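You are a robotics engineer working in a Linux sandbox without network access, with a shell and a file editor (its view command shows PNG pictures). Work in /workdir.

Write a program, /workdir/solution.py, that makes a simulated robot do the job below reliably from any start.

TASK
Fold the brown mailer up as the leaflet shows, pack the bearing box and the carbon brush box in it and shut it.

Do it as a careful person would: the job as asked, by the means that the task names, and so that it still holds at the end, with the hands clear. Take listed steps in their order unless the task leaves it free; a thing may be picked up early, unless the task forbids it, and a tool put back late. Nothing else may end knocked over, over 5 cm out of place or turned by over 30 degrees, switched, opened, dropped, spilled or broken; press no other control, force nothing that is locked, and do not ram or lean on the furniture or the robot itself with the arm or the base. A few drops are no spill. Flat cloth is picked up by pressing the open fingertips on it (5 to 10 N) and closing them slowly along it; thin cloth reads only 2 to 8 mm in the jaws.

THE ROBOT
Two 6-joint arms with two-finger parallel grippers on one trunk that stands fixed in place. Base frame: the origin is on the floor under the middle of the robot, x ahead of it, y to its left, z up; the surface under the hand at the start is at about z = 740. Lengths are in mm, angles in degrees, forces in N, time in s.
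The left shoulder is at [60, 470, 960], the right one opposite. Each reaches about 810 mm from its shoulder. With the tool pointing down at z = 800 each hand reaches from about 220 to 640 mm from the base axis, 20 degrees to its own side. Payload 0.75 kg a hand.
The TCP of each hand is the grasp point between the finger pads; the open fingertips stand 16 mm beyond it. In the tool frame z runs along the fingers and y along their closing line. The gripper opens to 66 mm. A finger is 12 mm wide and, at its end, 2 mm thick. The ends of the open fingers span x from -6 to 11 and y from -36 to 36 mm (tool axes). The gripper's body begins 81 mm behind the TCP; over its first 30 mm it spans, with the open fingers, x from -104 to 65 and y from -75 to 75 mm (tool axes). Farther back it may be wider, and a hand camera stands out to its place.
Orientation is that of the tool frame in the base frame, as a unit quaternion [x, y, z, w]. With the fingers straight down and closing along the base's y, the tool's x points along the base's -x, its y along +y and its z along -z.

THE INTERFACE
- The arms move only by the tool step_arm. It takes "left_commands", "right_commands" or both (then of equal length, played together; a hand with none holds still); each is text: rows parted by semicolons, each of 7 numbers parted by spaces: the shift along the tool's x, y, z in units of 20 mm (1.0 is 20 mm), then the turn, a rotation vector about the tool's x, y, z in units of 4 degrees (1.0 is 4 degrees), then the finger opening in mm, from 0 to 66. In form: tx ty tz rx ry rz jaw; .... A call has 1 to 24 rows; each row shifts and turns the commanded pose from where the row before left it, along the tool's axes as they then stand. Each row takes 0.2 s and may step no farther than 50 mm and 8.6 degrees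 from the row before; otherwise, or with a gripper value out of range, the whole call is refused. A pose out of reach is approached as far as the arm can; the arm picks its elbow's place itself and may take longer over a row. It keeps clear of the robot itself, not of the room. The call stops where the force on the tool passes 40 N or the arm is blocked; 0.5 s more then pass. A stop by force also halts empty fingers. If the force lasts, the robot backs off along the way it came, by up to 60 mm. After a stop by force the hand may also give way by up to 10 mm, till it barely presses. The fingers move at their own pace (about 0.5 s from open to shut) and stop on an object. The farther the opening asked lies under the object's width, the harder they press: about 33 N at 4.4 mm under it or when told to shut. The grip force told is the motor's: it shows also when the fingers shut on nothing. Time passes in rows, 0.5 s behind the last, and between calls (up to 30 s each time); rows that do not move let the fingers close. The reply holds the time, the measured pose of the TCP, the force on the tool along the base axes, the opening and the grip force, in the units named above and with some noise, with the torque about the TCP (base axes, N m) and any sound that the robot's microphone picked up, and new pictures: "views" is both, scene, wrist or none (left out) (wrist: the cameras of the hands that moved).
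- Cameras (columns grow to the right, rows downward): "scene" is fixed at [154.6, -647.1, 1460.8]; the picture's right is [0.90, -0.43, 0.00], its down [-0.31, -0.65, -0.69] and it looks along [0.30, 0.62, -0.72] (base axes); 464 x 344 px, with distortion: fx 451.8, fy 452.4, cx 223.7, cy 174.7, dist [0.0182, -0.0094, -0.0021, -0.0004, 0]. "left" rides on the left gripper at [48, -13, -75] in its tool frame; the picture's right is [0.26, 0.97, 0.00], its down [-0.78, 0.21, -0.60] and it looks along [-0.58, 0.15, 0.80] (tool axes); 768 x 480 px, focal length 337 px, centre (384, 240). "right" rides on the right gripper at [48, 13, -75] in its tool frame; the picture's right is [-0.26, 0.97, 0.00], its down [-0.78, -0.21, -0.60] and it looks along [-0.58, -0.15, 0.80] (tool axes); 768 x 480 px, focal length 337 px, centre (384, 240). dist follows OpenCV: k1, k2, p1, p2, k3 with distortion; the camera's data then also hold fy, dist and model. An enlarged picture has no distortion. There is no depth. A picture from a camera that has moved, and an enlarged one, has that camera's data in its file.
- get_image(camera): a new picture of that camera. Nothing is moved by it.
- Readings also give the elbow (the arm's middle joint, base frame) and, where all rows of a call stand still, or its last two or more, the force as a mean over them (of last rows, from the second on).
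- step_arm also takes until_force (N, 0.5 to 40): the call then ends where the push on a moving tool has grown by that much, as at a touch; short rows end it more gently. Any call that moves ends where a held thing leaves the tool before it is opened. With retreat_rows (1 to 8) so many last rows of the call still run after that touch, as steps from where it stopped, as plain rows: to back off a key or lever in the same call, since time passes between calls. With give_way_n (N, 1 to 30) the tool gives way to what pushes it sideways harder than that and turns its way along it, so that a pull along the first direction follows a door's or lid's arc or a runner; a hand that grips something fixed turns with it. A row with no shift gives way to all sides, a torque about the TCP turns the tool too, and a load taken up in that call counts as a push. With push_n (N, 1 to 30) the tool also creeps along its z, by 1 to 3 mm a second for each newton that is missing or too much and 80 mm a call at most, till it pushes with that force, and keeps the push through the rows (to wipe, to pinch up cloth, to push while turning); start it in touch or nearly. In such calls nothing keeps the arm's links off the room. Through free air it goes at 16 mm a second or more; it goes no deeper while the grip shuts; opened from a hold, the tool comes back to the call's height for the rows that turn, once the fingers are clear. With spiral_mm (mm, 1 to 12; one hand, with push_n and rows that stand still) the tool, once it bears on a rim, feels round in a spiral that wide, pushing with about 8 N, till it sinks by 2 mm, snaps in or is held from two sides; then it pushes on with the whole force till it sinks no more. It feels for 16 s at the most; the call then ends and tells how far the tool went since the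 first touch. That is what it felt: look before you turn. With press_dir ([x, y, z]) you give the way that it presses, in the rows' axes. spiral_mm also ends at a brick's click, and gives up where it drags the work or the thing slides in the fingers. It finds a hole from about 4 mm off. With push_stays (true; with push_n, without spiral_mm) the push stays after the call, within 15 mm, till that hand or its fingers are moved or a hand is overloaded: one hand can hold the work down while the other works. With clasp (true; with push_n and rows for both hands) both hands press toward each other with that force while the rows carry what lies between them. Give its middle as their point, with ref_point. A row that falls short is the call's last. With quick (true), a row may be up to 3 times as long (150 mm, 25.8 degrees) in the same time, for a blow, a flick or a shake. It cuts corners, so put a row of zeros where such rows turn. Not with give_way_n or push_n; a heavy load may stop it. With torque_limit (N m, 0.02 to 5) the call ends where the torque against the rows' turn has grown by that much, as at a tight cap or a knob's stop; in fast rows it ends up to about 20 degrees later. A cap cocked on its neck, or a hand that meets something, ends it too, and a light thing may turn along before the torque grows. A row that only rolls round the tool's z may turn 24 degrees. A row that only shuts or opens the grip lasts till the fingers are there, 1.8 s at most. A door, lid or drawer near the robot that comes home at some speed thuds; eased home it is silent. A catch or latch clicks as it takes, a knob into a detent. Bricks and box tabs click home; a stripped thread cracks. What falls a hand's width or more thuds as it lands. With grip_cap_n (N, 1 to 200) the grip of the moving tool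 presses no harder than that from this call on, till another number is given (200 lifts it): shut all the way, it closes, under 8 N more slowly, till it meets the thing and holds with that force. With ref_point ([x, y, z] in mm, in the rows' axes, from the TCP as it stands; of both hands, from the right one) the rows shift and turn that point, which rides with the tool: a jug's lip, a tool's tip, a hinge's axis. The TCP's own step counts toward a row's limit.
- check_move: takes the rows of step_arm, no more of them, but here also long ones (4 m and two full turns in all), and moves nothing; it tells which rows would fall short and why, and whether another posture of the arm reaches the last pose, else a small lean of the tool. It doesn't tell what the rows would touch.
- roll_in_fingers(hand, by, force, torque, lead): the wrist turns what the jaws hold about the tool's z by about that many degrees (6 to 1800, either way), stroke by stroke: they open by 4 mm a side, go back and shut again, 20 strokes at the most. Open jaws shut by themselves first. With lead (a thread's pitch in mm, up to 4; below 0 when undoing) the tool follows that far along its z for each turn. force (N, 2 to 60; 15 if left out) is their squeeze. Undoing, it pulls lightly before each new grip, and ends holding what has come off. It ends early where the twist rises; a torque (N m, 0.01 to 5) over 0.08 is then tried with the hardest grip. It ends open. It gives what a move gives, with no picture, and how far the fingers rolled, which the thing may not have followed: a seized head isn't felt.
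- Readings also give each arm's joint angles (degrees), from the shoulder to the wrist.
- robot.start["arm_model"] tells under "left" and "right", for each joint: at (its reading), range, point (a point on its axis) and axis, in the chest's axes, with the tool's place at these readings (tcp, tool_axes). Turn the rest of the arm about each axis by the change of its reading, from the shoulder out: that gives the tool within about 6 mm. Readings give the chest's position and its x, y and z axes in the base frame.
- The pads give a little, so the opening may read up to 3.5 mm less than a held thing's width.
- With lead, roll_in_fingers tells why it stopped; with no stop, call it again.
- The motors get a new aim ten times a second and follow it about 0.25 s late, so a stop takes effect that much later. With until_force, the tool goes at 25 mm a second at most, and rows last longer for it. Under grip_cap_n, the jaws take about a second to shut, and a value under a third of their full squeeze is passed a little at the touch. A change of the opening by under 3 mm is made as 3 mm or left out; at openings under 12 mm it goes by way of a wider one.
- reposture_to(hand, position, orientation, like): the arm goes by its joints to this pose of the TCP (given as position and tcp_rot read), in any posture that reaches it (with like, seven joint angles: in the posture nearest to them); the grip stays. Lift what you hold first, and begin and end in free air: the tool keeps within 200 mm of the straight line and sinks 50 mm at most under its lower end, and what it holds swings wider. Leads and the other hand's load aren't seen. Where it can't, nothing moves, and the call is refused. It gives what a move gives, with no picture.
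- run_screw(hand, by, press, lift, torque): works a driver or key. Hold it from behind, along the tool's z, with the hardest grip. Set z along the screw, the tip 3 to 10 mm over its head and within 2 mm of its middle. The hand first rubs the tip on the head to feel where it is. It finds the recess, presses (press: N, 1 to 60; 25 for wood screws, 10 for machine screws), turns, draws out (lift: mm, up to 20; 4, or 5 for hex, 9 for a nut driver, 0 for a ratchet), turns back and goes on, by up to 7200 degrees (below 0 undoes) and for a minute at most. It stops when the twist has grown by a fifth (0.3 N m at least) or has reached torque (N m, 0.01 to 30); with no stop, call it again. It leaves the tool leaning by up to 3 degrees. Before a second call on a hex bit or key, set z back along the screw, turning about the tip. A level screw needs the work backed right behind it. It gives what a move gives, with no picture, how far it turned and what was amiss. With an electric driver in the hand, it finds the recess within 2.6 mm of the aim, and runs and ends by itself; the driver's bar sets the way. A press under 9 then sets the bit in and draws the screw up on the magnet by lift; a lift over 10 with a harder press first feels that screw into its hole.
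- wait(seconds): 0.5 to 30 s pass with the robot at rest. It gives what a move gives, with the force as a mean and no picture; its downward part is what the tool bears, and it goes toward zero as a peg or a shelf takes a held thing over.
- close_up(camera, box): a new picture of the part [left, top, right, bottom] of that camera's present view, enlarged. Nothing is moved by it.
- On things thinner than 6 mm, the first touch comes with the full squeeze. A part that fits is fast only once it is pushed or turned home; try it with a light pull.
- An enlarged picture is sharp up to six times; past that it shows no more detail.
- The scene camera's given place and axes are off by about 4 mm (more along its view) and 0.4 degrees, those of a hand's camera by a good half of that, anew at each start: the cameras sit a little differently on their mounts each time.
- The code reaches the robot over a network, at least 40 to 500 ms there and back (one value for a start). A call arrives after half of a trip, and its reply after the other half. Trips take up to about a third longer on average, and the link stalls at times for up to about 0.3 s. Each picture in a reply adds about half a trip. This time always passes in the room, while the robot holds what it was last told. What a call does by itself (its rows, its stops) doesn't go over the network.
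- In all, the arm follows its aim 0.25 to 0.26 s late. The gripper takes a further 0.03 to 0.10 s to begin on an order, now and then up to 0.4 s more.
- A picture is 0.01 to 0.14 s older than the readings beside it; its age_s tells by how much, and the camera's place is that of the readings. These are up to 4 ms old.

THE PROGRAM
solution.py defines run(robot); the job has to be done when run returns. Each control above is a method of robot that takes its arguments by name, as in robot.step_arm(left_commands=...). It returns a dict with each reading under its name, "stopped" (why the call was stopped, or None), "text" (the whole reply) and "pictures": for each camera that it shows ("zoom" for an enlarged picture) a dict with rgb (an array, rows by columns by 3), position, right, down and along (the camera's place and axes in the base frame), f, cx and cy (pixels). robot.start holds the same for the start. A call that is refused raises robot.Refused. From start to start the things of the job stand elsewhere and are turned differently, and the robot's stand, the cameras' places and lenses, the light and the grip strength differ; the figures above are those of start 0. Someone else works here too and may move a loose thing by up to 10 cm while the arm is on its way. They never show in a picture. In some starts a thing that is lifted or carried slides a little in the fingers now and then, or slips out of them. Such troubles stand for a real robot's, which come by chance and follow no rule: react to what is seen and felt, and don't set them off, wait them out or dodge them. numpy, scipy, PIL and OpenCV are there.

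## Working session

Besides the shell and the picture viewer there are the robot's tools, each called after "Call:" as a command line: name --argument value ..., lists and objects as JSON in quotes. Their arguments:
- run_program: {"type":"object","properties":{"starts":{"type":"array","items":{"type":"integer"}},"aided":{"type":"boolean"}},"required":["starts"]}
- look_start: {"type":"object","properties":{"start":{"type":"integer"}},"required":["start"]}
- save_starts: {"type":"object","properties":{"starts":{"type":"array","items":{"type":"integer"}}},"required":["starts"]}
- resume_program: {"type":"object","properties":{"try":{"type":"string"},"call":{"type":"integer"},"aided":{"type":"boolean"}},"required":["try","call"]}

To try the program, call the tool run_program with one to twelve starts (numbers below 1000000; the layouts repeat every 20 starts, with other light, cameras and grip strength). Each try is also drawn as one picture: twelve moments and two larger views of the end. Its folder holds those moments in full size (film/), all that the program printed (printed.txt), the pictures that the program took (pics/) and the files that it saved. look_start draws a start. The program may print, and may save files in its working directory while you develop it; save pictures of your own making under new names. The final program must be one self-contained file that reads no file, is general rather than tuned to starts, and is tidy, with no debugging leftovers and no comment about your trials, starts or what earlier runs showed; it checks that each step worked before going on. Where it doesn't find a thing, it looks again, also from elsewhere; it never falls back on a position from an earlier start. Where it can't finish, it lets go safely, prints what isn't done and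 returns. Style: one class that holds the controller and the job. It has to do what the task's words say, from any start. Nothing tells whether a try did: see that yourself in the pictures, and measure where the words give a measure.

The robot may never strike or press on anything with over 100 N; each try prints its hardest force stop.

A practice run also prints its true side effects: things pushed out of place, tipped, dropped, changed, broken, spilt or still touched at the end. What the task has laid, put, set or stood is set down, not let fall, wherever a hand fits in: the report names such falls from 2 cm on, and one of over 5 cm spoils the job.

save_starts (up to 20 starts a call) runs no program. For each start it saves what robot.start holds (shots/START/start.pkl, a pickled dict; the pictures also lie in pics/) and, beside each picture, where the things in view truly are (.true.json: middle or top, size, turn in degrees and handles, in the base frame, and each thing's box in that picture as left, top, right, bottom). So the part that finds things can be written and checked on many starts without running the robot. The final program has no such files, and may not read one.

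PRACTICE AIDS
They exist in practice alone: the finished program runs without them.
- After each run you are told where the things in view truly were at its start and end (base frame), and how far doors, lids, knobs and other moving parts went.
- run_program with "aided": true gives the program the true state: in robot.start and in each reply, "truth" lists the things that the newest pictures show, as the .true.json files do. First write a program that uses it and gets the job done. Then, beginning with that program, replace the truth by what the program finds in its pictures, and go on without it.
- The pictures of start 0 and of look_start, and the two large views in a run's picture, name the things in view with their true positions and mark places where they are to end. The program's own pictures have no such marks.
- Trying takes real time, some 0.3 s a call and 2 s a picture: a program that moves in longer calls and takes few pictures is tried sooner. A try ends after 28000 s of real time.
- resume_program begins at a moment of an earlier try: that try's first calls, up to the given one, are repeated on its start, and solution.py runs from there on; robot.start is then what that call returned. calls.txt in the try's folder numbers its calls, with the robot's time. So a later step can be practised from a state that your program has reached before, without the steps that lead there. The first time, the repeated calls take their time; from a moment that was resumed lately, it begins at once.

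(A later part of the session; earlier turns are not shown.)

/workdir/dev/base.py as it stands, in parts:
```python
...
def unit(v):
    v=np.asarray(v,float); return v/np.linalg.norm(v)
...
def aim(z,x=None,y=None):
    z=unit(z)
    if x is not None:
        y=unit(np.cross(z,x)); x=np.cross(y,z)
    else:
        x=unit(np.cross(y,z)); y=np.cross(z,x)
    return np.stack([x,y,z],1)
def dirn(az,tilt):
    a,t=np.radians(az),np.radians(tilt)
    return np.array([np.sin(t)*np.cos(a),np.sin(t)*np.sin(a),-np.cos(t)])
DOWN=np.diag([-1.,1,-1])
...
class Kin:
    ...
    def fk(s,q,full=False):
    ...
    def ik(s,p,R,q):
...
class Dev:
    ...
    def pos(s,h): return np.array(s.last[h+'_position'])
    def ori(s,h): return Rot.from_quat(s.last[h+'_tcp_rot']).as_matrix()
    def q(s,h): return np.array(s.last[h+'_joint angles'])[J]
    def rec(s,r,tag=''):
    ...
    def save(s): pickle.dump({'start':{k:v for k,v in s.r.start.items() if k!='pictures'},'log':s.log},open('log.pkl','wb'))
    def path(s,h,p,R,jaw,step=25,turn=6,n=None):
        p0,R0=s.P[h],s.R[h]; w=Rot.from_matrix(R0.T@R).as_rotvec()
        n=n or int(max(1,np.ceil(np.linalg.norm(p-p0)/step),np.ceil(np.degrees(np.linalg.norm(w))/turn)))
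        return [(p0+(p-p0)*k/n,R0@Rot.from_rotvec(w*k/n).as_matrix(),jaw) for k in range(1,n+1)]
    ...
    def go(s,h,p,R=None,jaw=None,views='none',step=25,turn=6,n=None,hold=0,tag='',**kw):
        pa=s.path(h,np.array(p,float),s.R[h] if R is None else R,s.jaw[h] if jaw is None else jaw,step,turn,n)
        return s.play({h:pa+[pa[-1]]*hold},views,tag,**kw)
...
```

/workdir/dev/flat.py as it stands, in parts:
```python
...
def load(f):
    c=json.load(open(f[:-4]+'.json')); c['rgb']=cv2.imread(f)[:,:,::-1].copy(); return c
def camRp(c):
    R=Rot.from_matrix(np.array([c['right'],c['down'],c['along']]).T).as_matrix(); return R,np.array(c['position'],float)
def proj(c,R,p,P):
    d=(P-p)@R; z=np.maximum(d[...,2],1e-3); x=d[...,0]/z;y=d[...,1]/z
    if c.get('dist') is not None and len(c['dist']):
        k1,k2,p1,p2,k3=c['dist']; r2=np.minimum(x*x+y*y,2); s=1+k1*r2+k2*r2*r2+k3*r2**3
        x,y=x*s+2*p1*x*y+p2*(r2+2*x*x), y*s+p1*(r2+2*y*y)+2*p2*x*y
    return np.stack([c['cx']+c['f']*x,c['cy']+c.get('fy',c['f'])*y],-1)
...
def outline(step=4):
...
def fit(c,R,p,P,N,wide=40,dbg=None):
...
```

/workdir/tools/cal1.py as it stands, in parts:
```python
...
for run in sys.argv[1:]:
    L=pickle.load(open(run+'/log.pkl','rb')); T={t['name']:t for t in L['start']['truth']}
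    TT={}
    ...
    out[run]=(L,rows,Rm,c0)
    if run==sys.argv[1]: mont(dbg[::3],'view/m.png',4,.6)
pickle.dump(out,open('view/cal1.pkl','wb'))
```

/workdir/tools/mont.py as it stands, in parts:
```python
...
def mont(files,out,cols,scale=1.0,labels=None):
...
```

```bash
cd /workdir
cat > solution.py <<'E'
import sys; sys.path.insert(0,'/workdir/dev')
from base import *; from flat import *
def run(robot):
    d=Dev(robot)
    d.go('left',[300,420,1000],DOWN,66)
    c=robot.start['pictures']['scene']; R,p=camRp(c); shots=[]
    tcp=np.array([380,-20,1050.]); view=unit(tcp+[0,-40,0]-p)
    z=unit(np.cross(view,[1,0,0])); z*=np.sign(z[1])
    for Rt in (aim(z,x=-view),aim(z,y=view),aim(z,x=view)):
        for jaw in (0,66):
            d.go('right',tcp,Rt,jaw,hold=3,step=35,turn=8)
            for cen,hw in((tcp-z*90,65),(tcp-z*30,38)):
                u=proj(c,R,p,cen); r=robot.close_up(camera='scene',box=[int(u[0]-hw*4/3),int(u[1]-hw),int(u[0]+hw*4/3),int(u[1]+hw)])
                shots.append((r['pictures']['zoom'],d.pos('right'),d.ori('right'),jaw))
    pickle.dump(shots,open('shots.pkl','wb'))
    rng=np.random.default_rng(0)
    for h,p0,R0 in (('right',[350,-150,820],aim(dirn(100,35),x=[-1,0,0])),('left',[380,100,820],DOWN),('right',[420,-150,830],DOWN)):
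        d.go(h,p0,R0,66,step=35,turn=8); K=d.kin[h]; q0,_=K.ik(np.array(p0,float),R0,d.q(h)); q=q0.copy(); v=np.ones(6)
        for k in range(70):
            v=np.where(rng.random(6)<.12,-v,v); v=np.where(np.abs(q-q0)>3.5,-np.sign(q-q0),v)
            q=q+v*rng.uniform(.1,.7,6)*(1 if k<45 else 4)
            d.go(h,*K.fk(q),n=1 if k<45 else 2,tag='id'); d.log[-1]['qc']=q.copy(); d.log[-1]['h']=h
        d.go(h,[300,np.sign(p0[1])*400,1000],DOWN,step=35,turn=8)
    d.save()
E
```

```text
(no output)
```

Call:
run_program --starts '[13]'

```text
start 13: the program ran to its end; ended at 246 s after 235 calls; force stops 0; side effects: none; picture: runs/005_start13/film.png
truly, at the start (base frame, mm): brown mailer middle [361.0, -115.0, 741.0], turned -3.0 degrees; bearing box middle [454.0, 205.0, 749.0], turned 38.0 degrees; brown mailer inside top [362.0, -111.0, 743.0], turned -3.0 degrees; carbon brush box middle [432.0, -329.0, 748.0], turned -31.0 degrees; brown mailer lid middle [370.0, 51.0, 741.0], turned to -0.0 degrees (shut 90.0, open 0.0); brown mailer tuck flap middle [374.0, 130.0, 741.0], turned to -0.0 degrees (shut 90.0, open 0.0); brown mailer left lid wing middle [268.0, 58.0, 741.0], turned to 0.0 degrees (shut 90.0, open 0.0); brown mailer back wall middle [366.0, -31.0, 741.0], turned to -0.0 degrees (shut 90.0, open 0.0); brown mailer right lid wing middle [472.0, 47.0, 741.0], turned to 0.0 degrees (shut 90.0, open 0.0); brown mailer left back ear middle [251.0, -26.0, 741.0], turned to 0.0 degrees (shut 90.0, open 0.0); brown mailer right back ear middle [480.0, -38.0, 741.0], turned to 0.0 degrees (shut 90.0, open 0.0); blue plug middle [424.0, -518.0, 770.0], turned -90.0 degrees; brown plug middle [386.0, -518.0, 770.0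], turned -90.0 degrees; green plug middle [348.0, -518.0, 770.0], turned -90.0 degrees; brown mailer left outer wall middle [241.0, -108.0, 741.0], turned to -0.0 degrees (shut 90.0, open 0.0); black plug middle [310.0, -518.0, 770.0], turned -90.0 degrees
truly, at the end (base frame, mm): brown mailer middle [361.0, -115.0, 741.0], turned -3.0 degrees; bearing box middle [454.0, 205.0, 749.0], turned 38.0 degrees; brown mailer inside top [362.0, -111.0, 743.0], turned -3.0 degrees; carbon brush box middle [432.0, -329.0, 748.0], turned -31.0 degrees; folded work shorts middle [412.0, 437.0, 764.0], turned -89.0 degrees; folded work shorts middle [403.0, 432.0, 748.0], turned -91.0 degrees; blue plug middle [424.0, -518.0, 770.0], turned -90.0 degrees; brown mailer right front ear middle [472.0, -203.0, 741.0], turned to -0.0 degrees (shut 90.0, open 0.0); brown mailer tuck flap middle [374.0, 130.0, 741.0], turned to -0.0 degrees (shut 90.0, open 0.0); brown plug middle [386.0, -518.0, 770.0], turned -90.0 degrees; mailer leaflet middle [726.0, -210.0, 873.0], turned -91.0 degrees; green plug middle [348.0, -518.0, 770.0], turned -90.0 degrees; brown mailer front wall middle [357.0, -198.0, 741.0], turned to 0.0 degrees (shut 90.0, open 0.0); black plug middle [310.0, -518.0, 770.0], turned -90.0 degrees; brown mailer right outer wall middle [482.0, -121.0, 741.0], turned to -0.0 degrees (shut 90.0, open 0.0); brown mailer right wall top middle [513.0, -123.0, 741.0], turned to 0.0 degrees (shut 90.0, open 0.0)
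truly, parts that move: brown mailer lid turns from 90 (shut) to 0 (open) degrees: -0 at the start, -0 to -0 on the way, -0 at the end; brown mailer tuck flap turns from 90 (shut) to 0 (open) degrees: -0 at the start, -0 to -0 on the way, -0 at the end; brown mailer left lid wing turns from 90 (shut) to 0 (open) degrees: 0 at the start, 0 to 0 on the way, 0 at the end; brown mailer back wall turns from 90 (shut) to 0 (open) degrees: -0 at the start, -0 to -0 on the way, -0 at the end; brown mailer right lid wing turns from 90 (shut) to 0 (open) degrees: 0 at the start, 0 to 0 on the way, 0 at the end; brown mailer left back ear turns from 90 (shut) to 0 (open) degrees: 0 at the start, 0 to 0 on the way, 0 at the end; brown mailer right back ear turns from 90 (shut) to 0 (open) degrees: 0 at the start, 0 to 0 on the way, 0 at the end; brown mailer left outer wall turns from 90 (shut) to 0 (open) degrees: -0 at the start, -0 to -0 on the way, -0 at the end
```

```bash
cd /workdir; cat > tools/grip.py <<'E'
import sys; sys.path[:0]=['dev','tools']
from base import *; from flat import *; from mont import mont
import glob
run=sorted(glob.glob('runs/*'))[-1]
S=pickle.load(open(run+'/shots.pkl','rb')); ims=[]
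for k in (0,2,4,8):
    out=None
    for c,p,Rt,jaw in S[k:k+2]:
        R,pc=camRp(c); s=3.0
        A,Z=np.meshgrid(np.arange(-120,120,1/s),np.arange(-200,40,1/s))
        ax=1 if k in(0,2,8) else 0
        P=p+A[...,None]*Rt[:,ax]+Z[...,None]*Rt[:,2]
        uv=proj(c,R,pc,P).astype(np.float32); im=cv2.remap(c['rgb'],uv[...,0],uv[...,1],cv2.INTER_CUBIC)
        m=(uv[...,0]>2)&(uv[...,0]<461)&(uv[...,1]>2)&(uv[...,1]<345)
        if out is None: out=im
        out[m]=im[m]
    out=(255*(out/255.)**.6).astype(np.uint8)
    for v in range(-120,120,20):
        u=int((v+120)*s); cv2.line(out,(u,0),(u,720),(0,150,255),1); cv2.putText(out,str(v),(u+1,715),0,.4,(0,0,255))
    for v in range(-200,40,20):
        u=int((v+200)*s); cv2.line(out,(0,u),(720,u),(0,150,255),1); cv2.putText(out,str(v),(2,u-2),0,.4,(0,0,255))
    ims.append(out)
mont(ims,'view/m.png',2)
L=pickle.load(open(run+'/log.pkl','rb'))
E=[e for e in L['log'] if e['tag']=='id']
I=np.full((900,1700,3),255,np.uint8)
for j in range(6):
    y0=75+150*j; cv2.line(I,(0,y0),(1700,y0),(0,0,0)); cv2.line(I,(0,y0-30),(1700,y0-30),(200,200,200)); cv2.line(I,(0,y0+30),(1700,y0+30),(200,200,200))
    for k in range(1,len(E)):
        f=lambda e:np.array(e[e['h']+'_joint angles'])[J][j]-e['qc'][j]
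        up=E[k]['qc'][j]>E[k-1]['qc'][j]
        cv2.line(I,(8*k-8,int(y0-30*f(E[k-1]))),(8*k,int(y0-30*f(E[k]))),(0,0,255) if up else (255,0,0),2)
cv2.imwrite('view/m2.png',I)
E
python3 tools/grip.py
```

```text
(no output)
```

View /workdir/view/m.png

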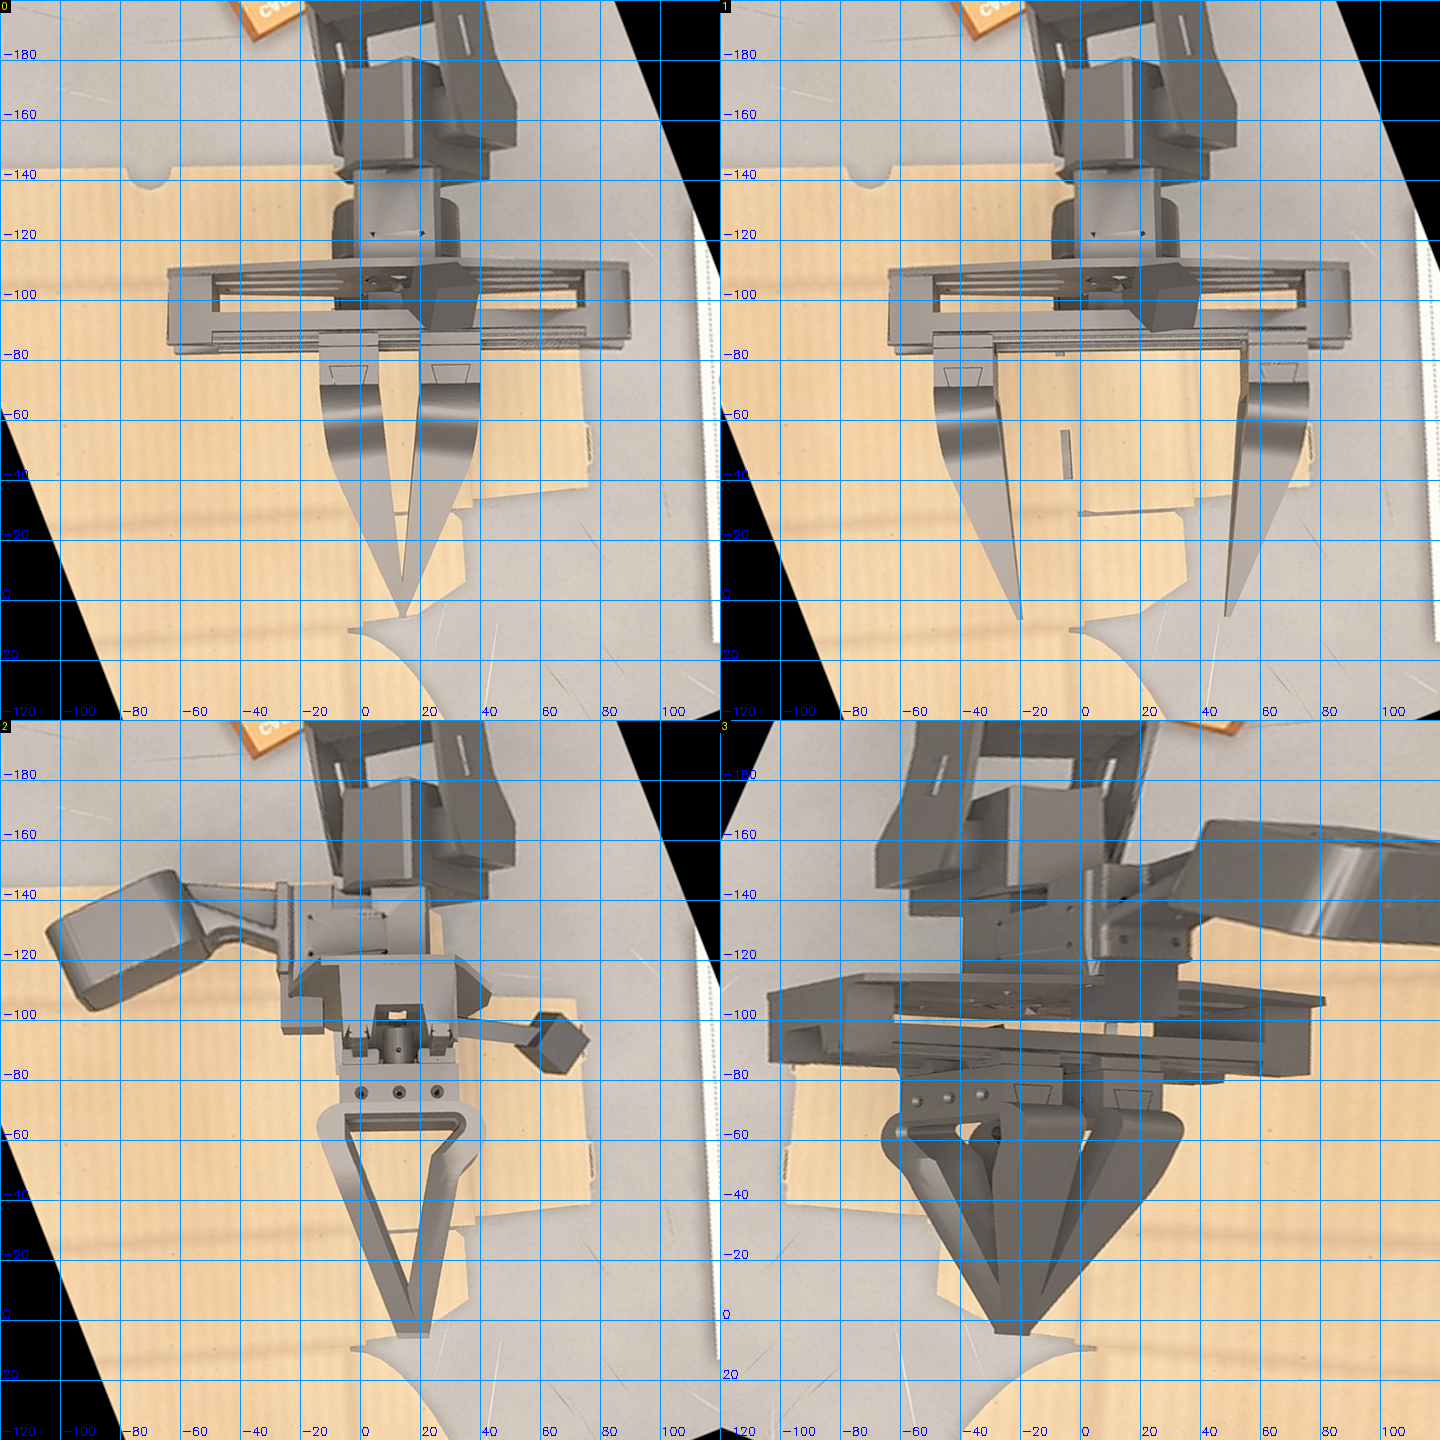

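View /workdir/view/m2.png

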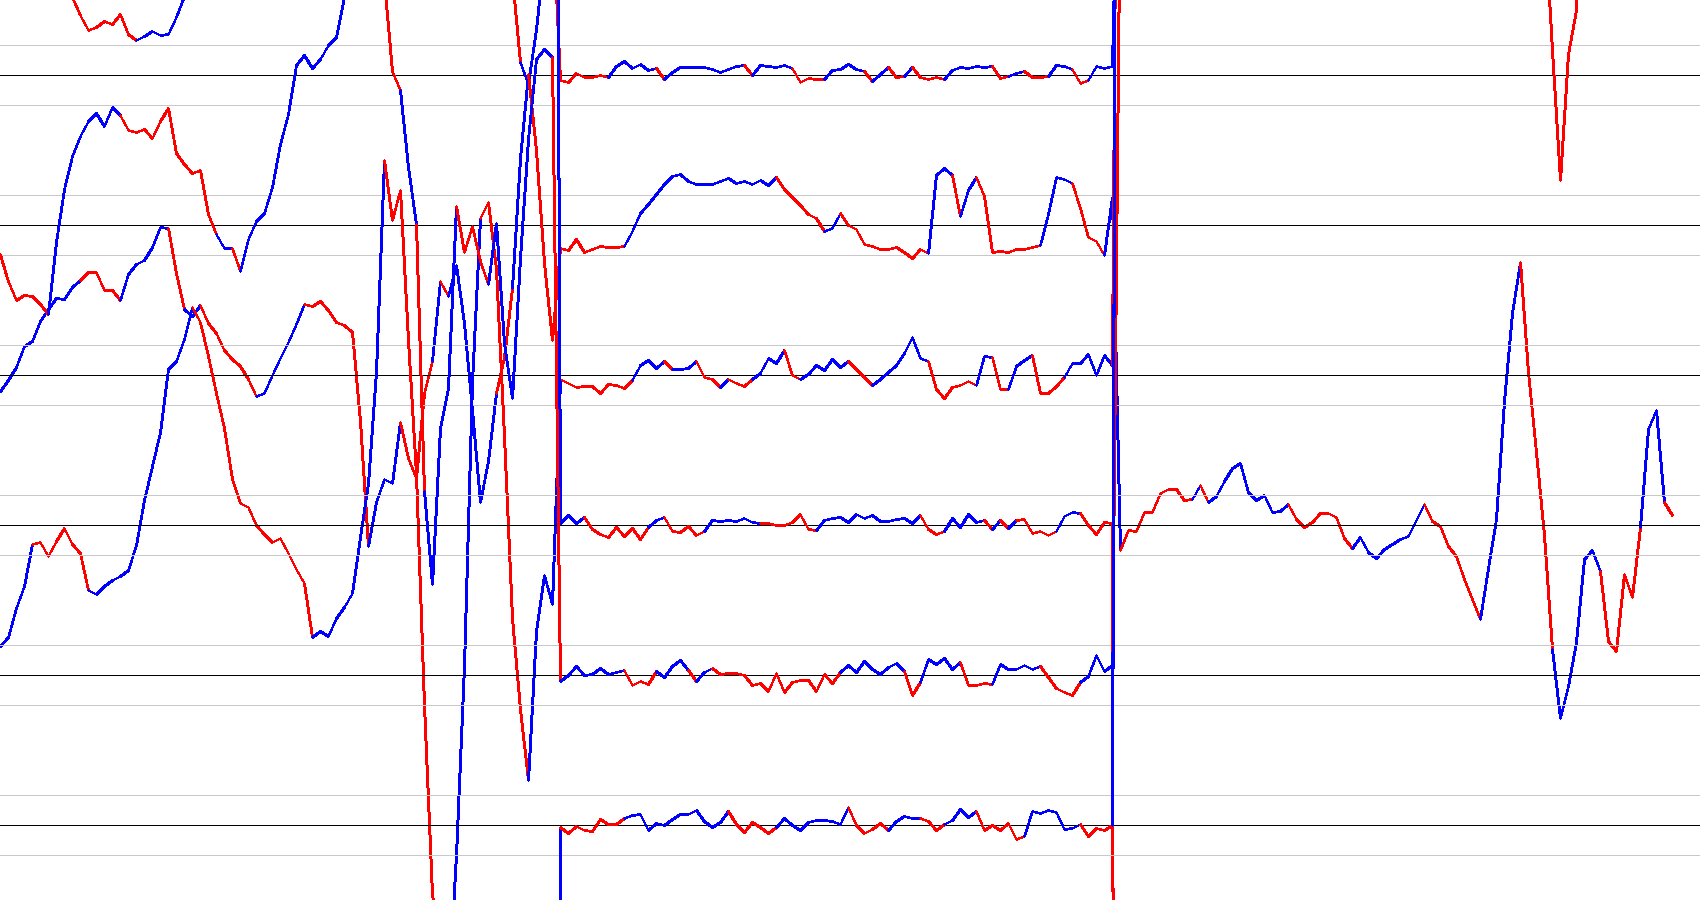

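```bash
cd /workdir
cat > dev/core.py <<'E'
import cv2
import numpy as np
from scipy import ndimage

HANDS = ("left", "right")
SIDE = {"left": -1, "right": 1}
JOINTS = [0, 1, 3, 4, 5, 6]
TABLE = 740.0
EX, EY, EZ = np.eye(3)
DOWN = np.diag([-1.0, 1.0, -1.0])


def vec(*values):
    return np.array(values, float)


def unit(v):
    v = np.asarray(v, float)
    return v / np.linalg.norm(v)


def turn(degrees):
    """Rotation matrix of a rotation vector given in degrees."""
    return cv2.Rodrigues(np.radians(np.asarray(degrees, float)))[0]


def turn_of(R):
    """Rotation vector, in degrees, of a rotation matrix."""
    w = vec(R[2, 1] - R[1, 2], R[0, 2] - R[2, 0], R[1, 0] - R[0, 1]) / 2
    if np.trace(R) > 2.9:
        s = np.linalg.norm(w)
        return np.degrees(w * (np.arcsin(s) / s if s > 1e-9 else 1))
    return np.degrees(cv2.Rodrigues(np.ascontiguousarray(R))[0].ravel())


def frame(R=np.eye(3), p=(0, 0, 0)):
    T = np.eye(4)
    T[:3, :3], T[:3, 3] = R, p
    return T


def nudge(x):
    """Frame of a shift x[:3] in mm and a turn x[3:6] in degrees."""
    return frame(turn(x[3:6]), x[:3])


def offset_of(T):
    return np.r_[T[:3, 3], turn_of(T[:3, :3])]


def inverse(T):
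    return frame(T[:3, :3].T, -T[:3, :3].T @ T[:3, 3])


def apply(T, points):
    return np.asarray(points, float) @ T[:3, :3].T + T[:3, 3]


def about(axis, point, degrees):
    R = turn(np.asarray(axis, float) * degrees)
    return frame(R, point - R @ point)


def square(M):
    u, _, v = np.linalg.svd(np.asarray(M, float))
    return u @ v


def from_quaternion(q):
    q = unit(q) * (1 if q[3] >= 0 else -1)
    s = np.linalg.norm(q[:3])
    return turn(q[:3] / max(s, 1e-12) * np.degrees(2 * np.arctan2(s, q[3])))


def to_quaternion(R):
    w = np.radians(turn_of(R))
    a = np.linalg.norm(w)
    return [*(w / max(a, 1e-12) * np.sin(a / 2)), np.cos(a / 2)]


def heading(azimuth, tilt):
    """Direction that leans by tilt from straight down toward azimuth."""
    a, t = np.radians([azimuth, tilt])
    return vec(np.sin(t) * np.cos(a), np.sin(t) * np.sin(a), -np.cos(t))


def aim(z, x=None, y=None):
    """Tool axes with the fingers along z, and x or y as near as can be to the one given."""
    z = unit(z)
    y = unit(np.cross(z, x)) if x is not None else np.cross(z, unit(np.cross(y, z)))
    return np.stack([np.cross(y, z), y, z], 1)


def blend(A, B, f):
    return frame(A[:3, :3] @ turn(f * turn_of(A[:3, :3].T @ B[:3, :3])), A[:3, 3] + f * (B[:3, 3] - A[:3, 3]))


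def jacobian(f, x, h=0.01):
    r = f(x)
    return r, np.stack([(f(x + h * e) - r) / h for e in np.eye(len(x))], 1)


def camera_frame(picture):
    return frame(square(np.array([picture["right"], picture["down"], picture["along"]]).T), picture["position"])


def project(picture, C, points):
    d = (np.asarray(points, float) - C[:3, 3]) @ C[:3, :3]
    z = np.maximum(d[..., 2], 1.0)
    x, y = d[..., 0] / z, d[..., 1] / z
    if picture.get("dist") is not None and len(picture["dist"]) == 5:
        k1, k2, p1, p2, k3 = picture["dist"]
        r = np.minimum(x * x + y * y, 2.0)
        s = 1 + r * (k1 + r * (k2 + r * k3))
        x, y = x * s + 2 * p1 * x * y + p2 * (r + 2 * x * x), y * s + p1 * (r + 2 * y * y) + 2 * p2 * x * y
    return np.stack([picture["cx"] + picture["f"] * x, picture["cy"] + picture.get("fy", picture["f"]) * y], -1)


def sample(image, uv):
    return ndimage.map_coordinates(image, [uv[..., 1], uv[..., 0]], order=1, mode="nearest")


# Spread of an arm's errors: joint zeros, foot, camera mount, upper arm and forearm length.
ARM_SPREAD = np.r_[1.5, 1.0, 1.0, 3, 3, 3, 4, 4, 4, 0.5, 0.5, 0.5, 3, 3, 3, 0.25, 0.25, 0.25, 1.5, 1.5]
# Joint reading less command while a joint runs forward, and while it runs backward.
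LAG = np.array([[-0.2, 0.1, -0.05, -0.2, -0.35, -0.15], [0.2, 2.4, 0.95, 0.2, 0.25, 0.25]])


class Failed(Exception):
    pass


class Core:
    def __init__(self, robot):
        self.robot = robot
        self.reply = dict(robot.start)
        self.model = {}
        for hand in HANDS:
            m = robot.start["arm_model"][hand]
            chest = vec(0, 0, round(robot.start["chest position"][2]))
            self.model[hand] = dict(
                zero=np.array(m["at"])[JOINTS], range=np.array(m["range"])[JOINTS],
                points=np.array(m["point"])[JOINTS] + chest, axes=np.array([unit(m["axis"][j]) for j in JOINTS]),
                tool=frame(square(np.array(m["tool_axes"]).T), m["tcp"] + chest))
        self.mount = {h: inverse(self.reading(h)) @ camera_frame(robot.start["pictures"][h]) for h in HANDS}
        for h in HANDS:
            s = SIDE[h]
            self.mount[h] = frame(aim([-0.5777, -0.1548 * s, 0.8014], x=[-0.2588 * s, 0.9659, 0]), [47.6, 12.8 * s, -74.5])
        self.errors = {h: np.zeros(20) for h in HANDS}
        self.lag = {h: LAG.copy() for h in HANDS}
        self.command = {h: self.reading(h) for h in HANDS}
        self.goal = {h: self.joints(h) for h in HANDS}
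        self.way = {h: np.zeros(6) for h in HANDS}
        self.jaw = {h: 66.0 for h in HANDS}

    # ---------------------------------------------------------------- arms

    def reading(self, hand):
        return frame(from_quaternion(self.reply[hand + "_tcp_rot"]), self.reply[hand + "_position"])

    def chain(self, hand, q, errors=None):
        """Tool frame and Jacobian (mm and degrees a degree): as the motors reckon, or with the arm's errors."""
        m = self.model[hand]
        T = np.eye(4)
        if errors is not None:
            q = q + errors[:6]
            middle = frame(p=(350, 0, 800))
            T = middle @ nudge(errors[6:12]) @ inverse(middle)
        axes, points = np.zeros((6, 3)), np.zeros((6, 3))
        for j in range(6):
            if errors is not None and j in (2, 4):
                link = unit(m["points"][j] - m["points"][j // 2])
                T = T @ frame(p=link * errors[17 + j // 2])
            axes[j], points[j] = T[:3, :3] @ m["axes"][j], apply(T, m["points"][j])
            T = T @ about(m["axes"][j], m["points"][j], q[j] - m["zero"][j])
        T = T @ m["tool"]
        return T, np.vstack([np.radians(np.cross(axes, T[:3, 3] - points)).T, axes.T])

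    def solve(self, hand, T, q, errors=None):
        """Joint readings near q that bring the tool to T, or None."""
        q, weight = q.copy(), vec(1, 1, 1, 3, 3, 3)
        for _ in range(50):
            now, J = self.chain(hand, q, errors)
            miss = weight * np.r_[T[:3, 3] - now[:3, 3], turn_of(T[:3, :3] @ now[:3, :3].T)]
            if np.abs(miss).max() < 0.02:
                low, high = self.model[hand]["range"].T
                return q if np.all((q > low + 3) & (q < high - 3)) else None
            J = J * weight[:, None]
            step = np.linalg.solve(J.T @ J + 1e-3 * np.eye(6), J.T @ miss)
            q += step * min(1, 15 / np.abs(step).max())
        return None

    def joints(self, hand):
        """The joint readings, sharpened by the finer reading of the tool's place."""
        q = np.array(self.reply[hand + "_joint angles"])[JOINTS]
        T, J = self.chain(hand, q)
        J = J[:3]
        return q + J.T @ np.linalg.solve(J @ J.T + 6 * np.eye(3), np.array(self.reply[hand + "_position"]) - T[:3, 3])

    def tool(self, hand):
        """Where the tool truly is."""
        return self.chain(hand, self.joints(hand), self.errors[hand])[0]

    def aimed(self, hand):
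        """Where the tool was last meant to go."""
        return self.chain(hand, self.goal[hand], self.errors[hand])[0]

    def eye(self, hand, q=None, errors=None):
        errors = self.errors[hand] if errors is None else errors
        q = self.joints(hand) if q is None else q
        return self.chain(hand, q, errors)[0] @ nudge(errors[12:18]) @ self.mount[hand]

    def call(self, name, **arguments):
        reply = getattr(self.robot, name)(**arguments)
        self.reply.update(reply)
        return reply

    def swing(self, hand, q):
        """Goes by the joints to q; this also tells exactly what the arm is commanded to."""
        T = self.chain(hand, q - self.lag[hand].mean(0))[0]
        self.call("reposture_to", hand=hand, position=[float(v) for v in T[:3, 3]],
                  orientation=[float(v) for v in to_quaternion(T[:3, :3])], like=[float(v) for v in np.insert(q, 2, 0)])
        self.command[hand], self.goal[hand], self.way[hand] = T, q.copy(), np.zeros(6)

    def track(self, hand, waypoints, step):
        """Joint readings, row by row, along straight lines through the (frame, jaw) waypoints."""
        q, here, rows = self.goal[hand], self.aimed(hand), []
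        for T, jaw in waypoints:
            gap = offset_of(inverse(here) @ T)
            n = int(np.ceil(max(np.linalg.norm(gap[:3]) / step, np.linalg.norm(gap[3:]) / min(5.0, step * 0.6), 1e-3)))
            for k in range(1, n + 1):
                after = self.solve(hand, blend(here, T, k / n), q, self.errors[hand])
                if after is None or np.abs(after - q).max() > 60:
                    raise Failed(f"the {hand} hand can't reach {np.round(T[:3, 3])}")
                parts = int(np.ceil(np.abs(after - q).max() / 12 + 1e-6))
                rows += [(q + (after - q) * (i + 1) / parts, jaw) for i in range(parts)]
                q = after
            here = T
        return rows

    def play(self, tracks, views="none"):
        """Runs joint tracks, each joint commanded ahead by what its friction holds back."""
        length = max(len(rows) for rows in tracks.values())
        texts = {hand: [] for hand in tracks}
        for k in range(length):
            steps = {}
            for hand, rows in tracks.items():
                q, jaw = rows[min(k, len(rows) - 1)]
                self.way[hand] = np.clip(self.way[hand] + (q - self.goal[hand]) / 0.06, -1, 1)
                share = (self.way[hand] + 1) / 2
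                T = self.chain(hand, q - share * self.lag[hand][0] - (1 - share) * self.lag[hand][1])[0]
                self.goal[hand], self.jaw[hand], steps[hand] = q, jaw, T
            gaps = [offset_of(inverse(self.command[h]) @ T) for h, T in steps.items()]
            parts = int(np.ceil(max(max(np.linalg.norm(g[:3]) / 48, np.linalg.norm(g[3:]) / 8.2, 0.1) for g in gaps)))
            for hand, T in steps.items():
                for i in range(parts):
                    after = blend(self.command[hand], T, 1 / (parts - i))
                    gap = offset_of(inverse(self.command[hand]) @ after)
                    texts[hand].append(" ".join(f"{v:.5f}" for v in [*gap[:3] / 20, *gap[3:] / 4, self.jaw[hand]]))
                    self.command[hand] = after
        length = len(texts[hand])
        for k in range(0, length, 24):
            rows = {h + "_commands": ";".join(t[k:k + 24]) for h, t in texts.items()}
            reply = self.call("step_arm", views=views if k + 24 >= length else "none", **rows)
            if reply["stopped"]:
                raise Failed("the move was stopped: " + str(reply["stopped"]))
        return reply

    def move(self, step=25, views="none", hold=0, **paths):
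        """Moves the named hands through their waypoints: frames, or (frame, jaw)."""
        tracks = {}
        for hand, path in paths.items():
            jaw, waypoints = self.jaw[hand], []
            for item in path:
                T, jaw = item if isinstance(item, tuple) else (item, jaw)
                waypoints.append((T, jaw))
            rows = self.track(hand, waypoints, step)
            tracks[hand] = rows + rows[-1:] * hold
        return self.play(tracks, views)

    def settle(self, hand, within=0.7, tries=4):
        """In free air: learns the joints' lag and corrects until the tool is where it was meant to be."""
        want = self.goal[hand].copy()
        for _ in range(tries):
            q = self.joints(hand)
            lag = self.lag[hand]
            for row, running in enumerate((self.way[hand] > 0.99, self.way[hand] < -0.99)):
                lag[row] += np.where(running, np.clip(q - want, -0.5, 0.5) * 0.7, 0)
            lag[1] = np.maximum(lag[1], lag[0])
            tips = [apply(self.chain(hand, v)[0], [0, 0, 16]) for v in (q, want)]
            if np.linalg.norm(tips[0] - tips[1]) < within:
                return True
            self.goal[hand] = q
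            self.play({hand: [(want, self.jaw[hand])]})
        return False
E
cat > dev/dbg.py <<'E'
import sys, pickle, os, glob, time
sys.path[:0]=['/workdir/dev','/workdir/tools']
import numpy as np
np.set_printoptions(suppress=True,precision=1,linewidth=200)
from core import *
SHORT={'front wall':'F','back wall':'B','lid':'L','tuck flap':'T'}
for s in('left','right'):
    for n,k in(('front ear','fe'),('back ear','be'),('outer wall','o'),('wall top','t'),('inner wall','i'),('lid wing','w')): SHORT[s+' '+n]=s[0]+k
class Debug:
    """logs every call with the controller's state, so that a resumed try can load it"""
    def call(self,name,**a):
        r=super().call(name,**a)
        self.ncall=getattr(self,'ncall',0)+1
        for t in r.get('truth') or []: self.truth[t['name']]=dict(t,call=self.ncall)
        self.fresh=[t['name'] for t in r.get('truth') or []] if r.get('pictures') else getattr(self,'fresh',[])
        with open('log.pkl','ab') as f: pickle.dump(dict(n=self.ncall,name=name,args=a,reply={k:v for k,v in r.items() if k!='pictures'},goal={h:self.goal[h].copy() for h in HANDS},command={h:self.command[h].copy() for h in HANDS},way={h:self.way[h].copy() for h in HANDS}),f)
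        for k,p in (r.get('pictures') or {}).items():
            os.makedirs('my',exist_ok=True)
            cv2.imwrite(f'my/{self.ncall:04d}_{k}.png',np.ascontiguousarray(np.asarray(p['rgb'])[:,:,::-1]))
            pickle.dump(({x:y for x,y in p.items() if x!='rgb'},self.state()),open(f'my/{self.ncall:04d}_{k}.pkl','wb'))
        return r
    def state(self): 
        d={k:v for k,v in self.__dict__.items() if k!='robot'}; d['reply']={k:v for k,v in self.reply.items() if k!='pictures'}; return d
    def mark(self,name):
        pickle.dump(self.state(),open(f'state_{name}.pkl','wb')); print(f'MARK {name} call {self.ncall}')
    @classmethod
    def begin(cls,robot,state=None):
        if state:
            s=cls.__new__(cls); s.__dict__.update(pickle.load(open(state,'rb'))); s.robot=robot; s.reply.update(robot.start)
        else:
            s=cls(robot); s.truth={t['name']:dict(t,call=0) for t in robot.start.get('truth',[])}; s.ncall=0
        return s
    def true_box(self):
        t=self.truth['brown mailer']; return frame(turn([0,0,t['yaw']]),[t['centre'][0],t['centre'][1],740])
    def angles_text(self):
        t=self.truth['brown mailer']
        return ' '.join(f"{SHORT[n[13:]]}{self.truth[n]['now']:.0f}" for n in sorted(self.fresh) if n[13:] in SHORT and abs(self.truth[n]['now'])>.6)+f" box{[int(v) for v in t['centre']]}{t['yaw']:.0f}"+(f" tilt{t['tilt']}" if t.get('tilt') else '')
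    def peek(self,tag='',hands=(),zoom=True,wide=230,centre=(0,30,30)):
        c=self.robot.start['pictures']['scene'] if 'scene' in (self.robot.start.get('pictures') or {}) else None
        if c is not None: self.scam={k:v for k,v in c.items() if k!='rgb'}
        c=self.scam; C=camera_frame(c); P=apply(self.true_box(),centre); u=project(c,C,P); hw=wide*c['f']/np.linalg.norm(P-C[:3,3])
        b=[max(0,u[0]-hw),max(0,u[1]-hw*.75),min(464,u[0]+hw),min(344,u[1]+hw*.75)]
        self.call('close_up',camera='scene',box=[int(v) for v in b])
        s=''
        for h in hands:
            B=inverse(self.box); s+=f" {h[0]}:{apply(B@self.tool(h),self.tip(h))} miss{apply(B@self.tool(h),self.tip(h))-apply(B@self.aimed(h),self.tip(h))} F{np.array(self.reply[h+'_force']).round(0)} w{self.reply[h+'_grip_width']:.0f}"
        print(self.ncall,tag,self.angles_text(),s)
    def tip(self,h): return getattr(self,'_tip',{}).get(h,vec(5,0,16))
E
cat > dev/calib.py <<'E'
from core import *
import flat
PARK={'left':frame(DOWN,[300,400,980]),'right':frame(DOWN,[300,-400,980])}
# azimuth of lean (from the hand's own side, inward = 90), tilt, roll, where it looks (x,y toward own side), height
VIEWS=[(0,0,0,40,60,260),(200,25,-70,20,90,190),(100,45,-20,0,100,170),(60,30,-130,60,60,190),(270,15,-100,40,-20,200),(0,25,60,0,0,170),(130,35,70,60,0,170),(180,30,0,80,40,200)]
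class Calib(Core):
    def park(self,hand):
        q=self.solve(hand,PARK[hand],vec(15,-15,120,0,75,15),self.errors[hand]); self.swing(hand,q)
    def calibrate(self):
        for h in HANDS: self.park(h)
        self.sights=[]; P,N,_=flat.outline()
        for h in HANDS:
            s=SIDE[h]
            for az,tilt,roll,dx,dy,hgt in VIEWS:
                R=aim(heading(s*az,tilt),x=turn([0,0,-s*roll])@-EX); look=R@vec(-.45,0,.89)
                cam=self.box[:3,3]+vec(dx,-s*dy,0)-look*hgt/-look[2]
                T=frame(R,cam-R@self.mount[h][:3,3]); T[2,3]=max(T[2,3],815)
                q=self.solve(h,T,vec(50,25,100,0,60,50+roll),self.errors[h])
                if q is None or abs(q[4])<10: print('skip',h,az,tilt,roll,q); continue
                self.swing(h,q); self.call('wait',seconds=.5)
                pic=self.call('get_image',camera=h)['pictures'][h]; pic=dict(pic,rgb=np.asarray(pic['rgb'])); q=self.joints(h)
                C=inverse(self.box)@self.eye(h)
                R1,p1,info=flat.fit(pic,C[:3,:3],C[:3,3],P,N,wide=sum(v[0]==h for v in self.sights)<4)
                k=np.degrees(1/200); cov=info['cov']*np.outer(*[np.r_[k,k,k,1,1,1]]*2)*.5**2
                M=np.zeros((6,6)); M[:3,3:]=R1.T; M[3:,:3]=np.eye(3); cov=M@cov@M.T+np.diag([.25]*3+[.06]*3)**2
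                self.sights.append((h,q,frame(R1,p1),np.linalg.cholesky(np.linalg.inv(cov)).T))
                miss=offset_of(inverse(C)@frame(R1,p1))
                self.adjust(); print(h[0],q.round(0),info['n'],'%.2f'%info['rms'],miss)
            self.park(h)
    def adjust(self):
        box=self.box
        def res(x):
            e=dict(left=x[:20],right=x[20:40]); B=inverse(box@nudge(np.r_[x[40:42],0,0,0,x[42]]))
            return np.concatenate([W@offset_of(inverse(C)@B@self.eye(h,q,e[h])) for h,q,C,W in self.sights]+[x[:40]/np.tile(ARM_SPREAD,2),x[40:]/vec(30,30,5)])
        x=np.r_[self.errors['left'],self.errors['right'],0,0,0]
        for _ in range(2):
            r,J=jacobian(res,x); x-=np.linalg.lstsq(J,r,rcond=None)[0]
        self.errors=dict(left=x[:20],right=x[20:40]); self.box=box@nudge(np.r_[x[40:42],0,0,0,x[42]]); self.chi=res(x)
E
cat > solution.py <<'E'
import sys; sys.path.insert(0,'/workdir/dev')
from dbg import *; from calib import *
class D(Debug,Calib): pass
def run(robot):
    d=D.begin(robot); d.box=d.true_box(); d.peek()
    t=time.time(); d.calibrate(); print(d.errors,offset_of(d.box),d.chi[:-43].std(),time.time()-t,time.process_time()); d.mark('cal')
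    for h in HANDS:
        s=SIDE[h]
        for p,R in (((s*60,0,40),DOWN),((s*20,30,30),DOWN),((s*150,-30,40),aim(heading(s*90,40),x=-EX)),((s*130,-20,30),aim(heading(s*90,40),x=-EX))):
            T=frame(R,apply(d.box,p)); d.move(**{h:[T]}); a=d.tool(h)[:3,3]-T[:3,3]; n=d.ncall; d.settle(h); print(h,a,d.tool(h)[:3,3]-T[:3,3],d.ncall-n,d.lag[h].round(2).tolist())
        p=apply(d.box,(s*50,0,30)); d.move(**{h:[(frame(DOWN,p),0)]}); d.settle(h)
        for z in (24,22,20,19,18,17,16,14,12,10,8,6):
            p[2]=740+z; d.move(**{h:[frame(DOWN,p)]},step=5); print(z,d.tool(h)[:3,3]-[p[0],p[1],740],d.reply[h+'_force'])
        p[2]=900; d.move(**{h:[(frame(DOWN,p),66),PARK[h]]})
E
```

```text
(no output)
```

Call:
run_program --starts '[15]' --aided true

```text
start 15: the program crashed; ended at 91 s after 71 calls; force stops 1, the hardest at 40 N; side effects: none; picture: runs/006_start15/film.png
truly, at the start (base frame, mm): brown mailer middle [341.0, -11.0, 741.0], turned -90.0 degrees; bearing box middle [386.0, 259.0, 749.0], turned -69.0 degrees; brown mailer inside top [345.0, -11.0, 743.0], turned -90.0 degrees; carbon brush box middle [439.0, -284.0, 748.0], turned 115.0 degrees; brown mailer right outer wall middle [341.0, -132.0, 741.0], turned to -0.0 degrees (shut 90.0, open 0.0); brown mailer left outer wall middle [341.0, 110.0, 741.0], turned to -0.0 degrees (shut 90.0, open 0.0); brown mailer left wall top middle [341.0, 141.0, 741.0], turned to 0.0 degrees (shut 90.0, open 0.0); brown mailer right wall top middle [341.0, -163.0, 741.0], turned to 0.0 degrees (shut 90.0, open 0.0); brown mailer left inner wall middle [341.0, 171.0, 741.0], turned to 0.0 degrees (shut 90.0, open 0.0); brown mailer right inner wall middle [341.0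, -193.0, 741.0], turned to 0.0 degrees (shut 90.0, open 0.0); brown mailer right front ear middle [258.0, -126.0, 741.0], turned to -0.0 degrees (shut 90.0, open 0.0); brown mailer left front ear middle [258.0, 104.0, 741.0], turned to -0.0 degrees (shut 90.0, open 0.0); brown mailer right back ear middle [424.0, -126.0, 741.0], turned to 0.0 degrees (shut 90.0, open 0.0); brown mailer left back ear middle [424.0, 104.0, 741.0], turned to 0.0 degrees (shut 90.0, open 0.0); brown mailer front wall middle [257.0, -11.0, 741.0], turned to 0.0 degrees (shut 90.0, open 0.0); brown mailer back wall middle [425.0, -11.0, 741.0], turned to -0.0 degrees (shut 90.0, open 0.0)
truly, at the end (base frame, mm): brown mailer middle [349.0, -67.0, 742.0], turned -93.0 degrees; bearing box middle [386.0, 259.0, 749.0], turned -69.0 degrees; brown mailer inside top [353.0, -68.0, 743.0], turned -93.0 degrees; carbon brush box middle [439.0, -284.0, 748.0], turned 115.0 degrees; brown mailer left outer wall middle [357.0, 53.0, 742.0], turned to -0.0 degrees (shut 90.0, open 0.0); brown mailer left wall top middle [358.0, 84.0, 742.0], turned to 1.2 degrees (shut 90.0, open 0.0); brown mailer left front ear middle [274.0, 52.0, 742.0], turned to 0.5 degrees (shut 90.0, open 0.0); brown mailer left inner wall middle [360.0, 114.0, 742.0], turned to 0.2 degrees (shut 90.0, open 0.0); brown mailer left back ear middle [439.0, 42.0, 742.0], turned to 0.3 degrees (shut 90.0, open 0.0); brown mailer front wall middle [266.0, -63.0, 742.0], turned to 0.1 degrees (shut 90.0, open 0.0); brown mailer back wall middle [433.0, -72.0, 742.0], turned to -0.0 degrees (shut 90.0, open 0.0); brown mailer left lid wing middle [523.0, 25.0, 742.0], turned to 0.2 degrees (shut 90.0, open 0.0); brown mailer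 lid middle [516.0, -77.0, 742.0], turned to 0.0 degrees (shut 90.0, open 0.0); black plug middle [310.0, -468.0, 770.0], turned -90.0 degrees; green plug middle [348.0, -468.0, 770.0], turned -90.0 degrees; brown mailer right outer wall middle [342.0, -188.0, 742.0], turned to -0.0 degrees (shut 90.0, open 0.0)
truly, parts that move: brown mailer right outer wall turns from 90 (shut) to 0 (open) degrees: -0 at the start, -0 to -0 on the way, -0 at the end; brown mailer left outer wall turns from 90 (shut) to 0 (open) degrees: -0 at the start, -0.1 to 0.1 on the way, -0 at the end; brown mailer left wall top turns from 90 (shut) to 0 (open) degrees: 0 at the start, -0.6 to 1.2 on the way, 1.2 at the end; brown mailer right wall top turns from 90 (shut) to 0 (open) degrees: 0 at the start, 0 to 0 on the way, 0 at the end; brown mailer left inner wall turns from 90 (shut) to 0 (open) degrees: 0 at the start, 0 to 0.7 on the way, 0.2 at the end; brown mailer right inner wall turns from 90 (shut) to 0 (open) degrees: 0 at the start, 0 to 0 on the way, 0 at the end; brown mailer right front ear turns from 90 (shut) to 0 (open) degrees: -0 at the start, -0 to -0 on the way, 0 at the end; brown mailer left front ear turns from 90 (shut) to 0 (open) degrees: -0 at the start, -0 to 0.5 on the way, 0.5 at the end
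 67.  52. -56.] 342 0.24 [ 0.5 -1.4  1.3 -0.2  0.3 -0.2]
r [  31.   13.  114.   33.   29. -126.] 287 0.24 [ 0.5 -0.3  0.2 -0.2 -0.   0. ]
skip right 270 15 -100 None
r [ 77.  39.  74. -25.  63. 152.] 222 0.29 [ 0.8  0.6 -0.5  0.1 -0.2 -0. ]
r [ 39.  52.  57.  39.  74. 101.] 110 0.27 [ 0.5  0.7  0.4  0.1 -0.1 -0.1]
skip right 180 30 0 None
{'left': array([-0.3, -0.4,  0.4,  2.3, -2.4, -2.3,  0.4, -0.6,  0.5, -0.1,  0.2,  0. ,  0.5, -0.2, -1.9, -0. ,  0.1,  0. , -0.5, -1. ]), 'right': array([ 0.5, -0.4, -0.1, -2.6, -0.1,  0.4, -0.4,  0.6, -3.9, -0.3,  0.4, -0. ,  0.7, -2.2, -0.2,  0. ,  0. ,  0. , -0.1, -0.4])} [344.6 -14.  740.    0.    0.  -90.3] 0.5584212824738608 91.48268723487854 3.1409478
MARK cal call 41
left [-0.5  1.3 -0.1] [-0.1 -0.2 -0.1] 1 [[-0.19, 0.09, -0.05, -0.2, -0.2, -0.27], [0.2, 2.4, 1.01, 0.2, 0.25, 0.25]]
left [-0.5  0.9 -1.4] [ 0.4 -0.1 -0.1] 2 [[-0.19, -0.01, -0.05, -0.2, -0.38, -0.17], [0.18, 2.56, 1.35, 0.2, 0.25, 0.18]]
left [ 1.4 -1.2  3.5] [0.  0.2 0.4] 1 [[-0.19, -0.04, -0.04, -0.12, -0.34, -0.17], [0.16, 2.22, 1.35, 0.2, 0.25, 0.16]]
left [ 4.8 -4.8  8.1] [ 4.6 -3.5  7.1] 4 [[-0.27, -1.44, -1.0, 0.23, -0.34, -0.16], [0.16, 2.22, 1.0, 0.93, 0.56, 0.18]]
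24 [-3.8  6.6 19.1] [-5.1, 8.7, 15.7]
22 [-3.7  6.5 19.1] [-6.8, 10.9, 18.4]
20 [-3.7  6.5 19.1] [-5.7, 9.7, 21.4]
19 [-3.7  6.4 19.1] [-5.2, 10.7, 22.7]
18 [-3.5  6.3 19.1] [-6.4, 10.7, 23.2]
17 [-3.4  6.1 19.1] [-7.5, 11.4, 23.9]
16 [-2.6  4.9 19.3] [-7.8, 12.1, 24.3]
14 [-2.   4.1 19.3] [-8.3, 12.8, 25.5]
12 [-1.3  2.9 19.3] [-8.6, 13.3, 26.0]
10 [-0.4  0.6 19. ] [-7.1, 11.1, 30.1]
8 [ 0.5 -0.2 19.1] [-8.1, 12.4, 30.2]
6 [ 1.1 -1.4 19.3] [-9.3, 13.9, 27.8]
Traceback (most recent call last):
  File "solution.py", line 14, in run
    p[2]=900; d.move(**{h:[(frame(DOWN,p),66),PARK[h]]})
              ~~~~~~^^^^^^^^^^^^^^^^^^^^^^^^^^^^^^^^^^^^
  File "/workdir/dev/core.py", line 279, in move
    return self.play(tracks, views)
           ~~~~~~~~~^^^^^^^^^^^^^^^
  File "/workdir/dev/core.py", line 266, in play
    raise Failed("the move was stopped: " + str(reply["stopped"]))
core.Failed: the move was stopped: stopped in row 2 (left hand): the force on the tool passed its limit at 40 N (the readings are from after the stop); the commanded pose is now the measured one
```

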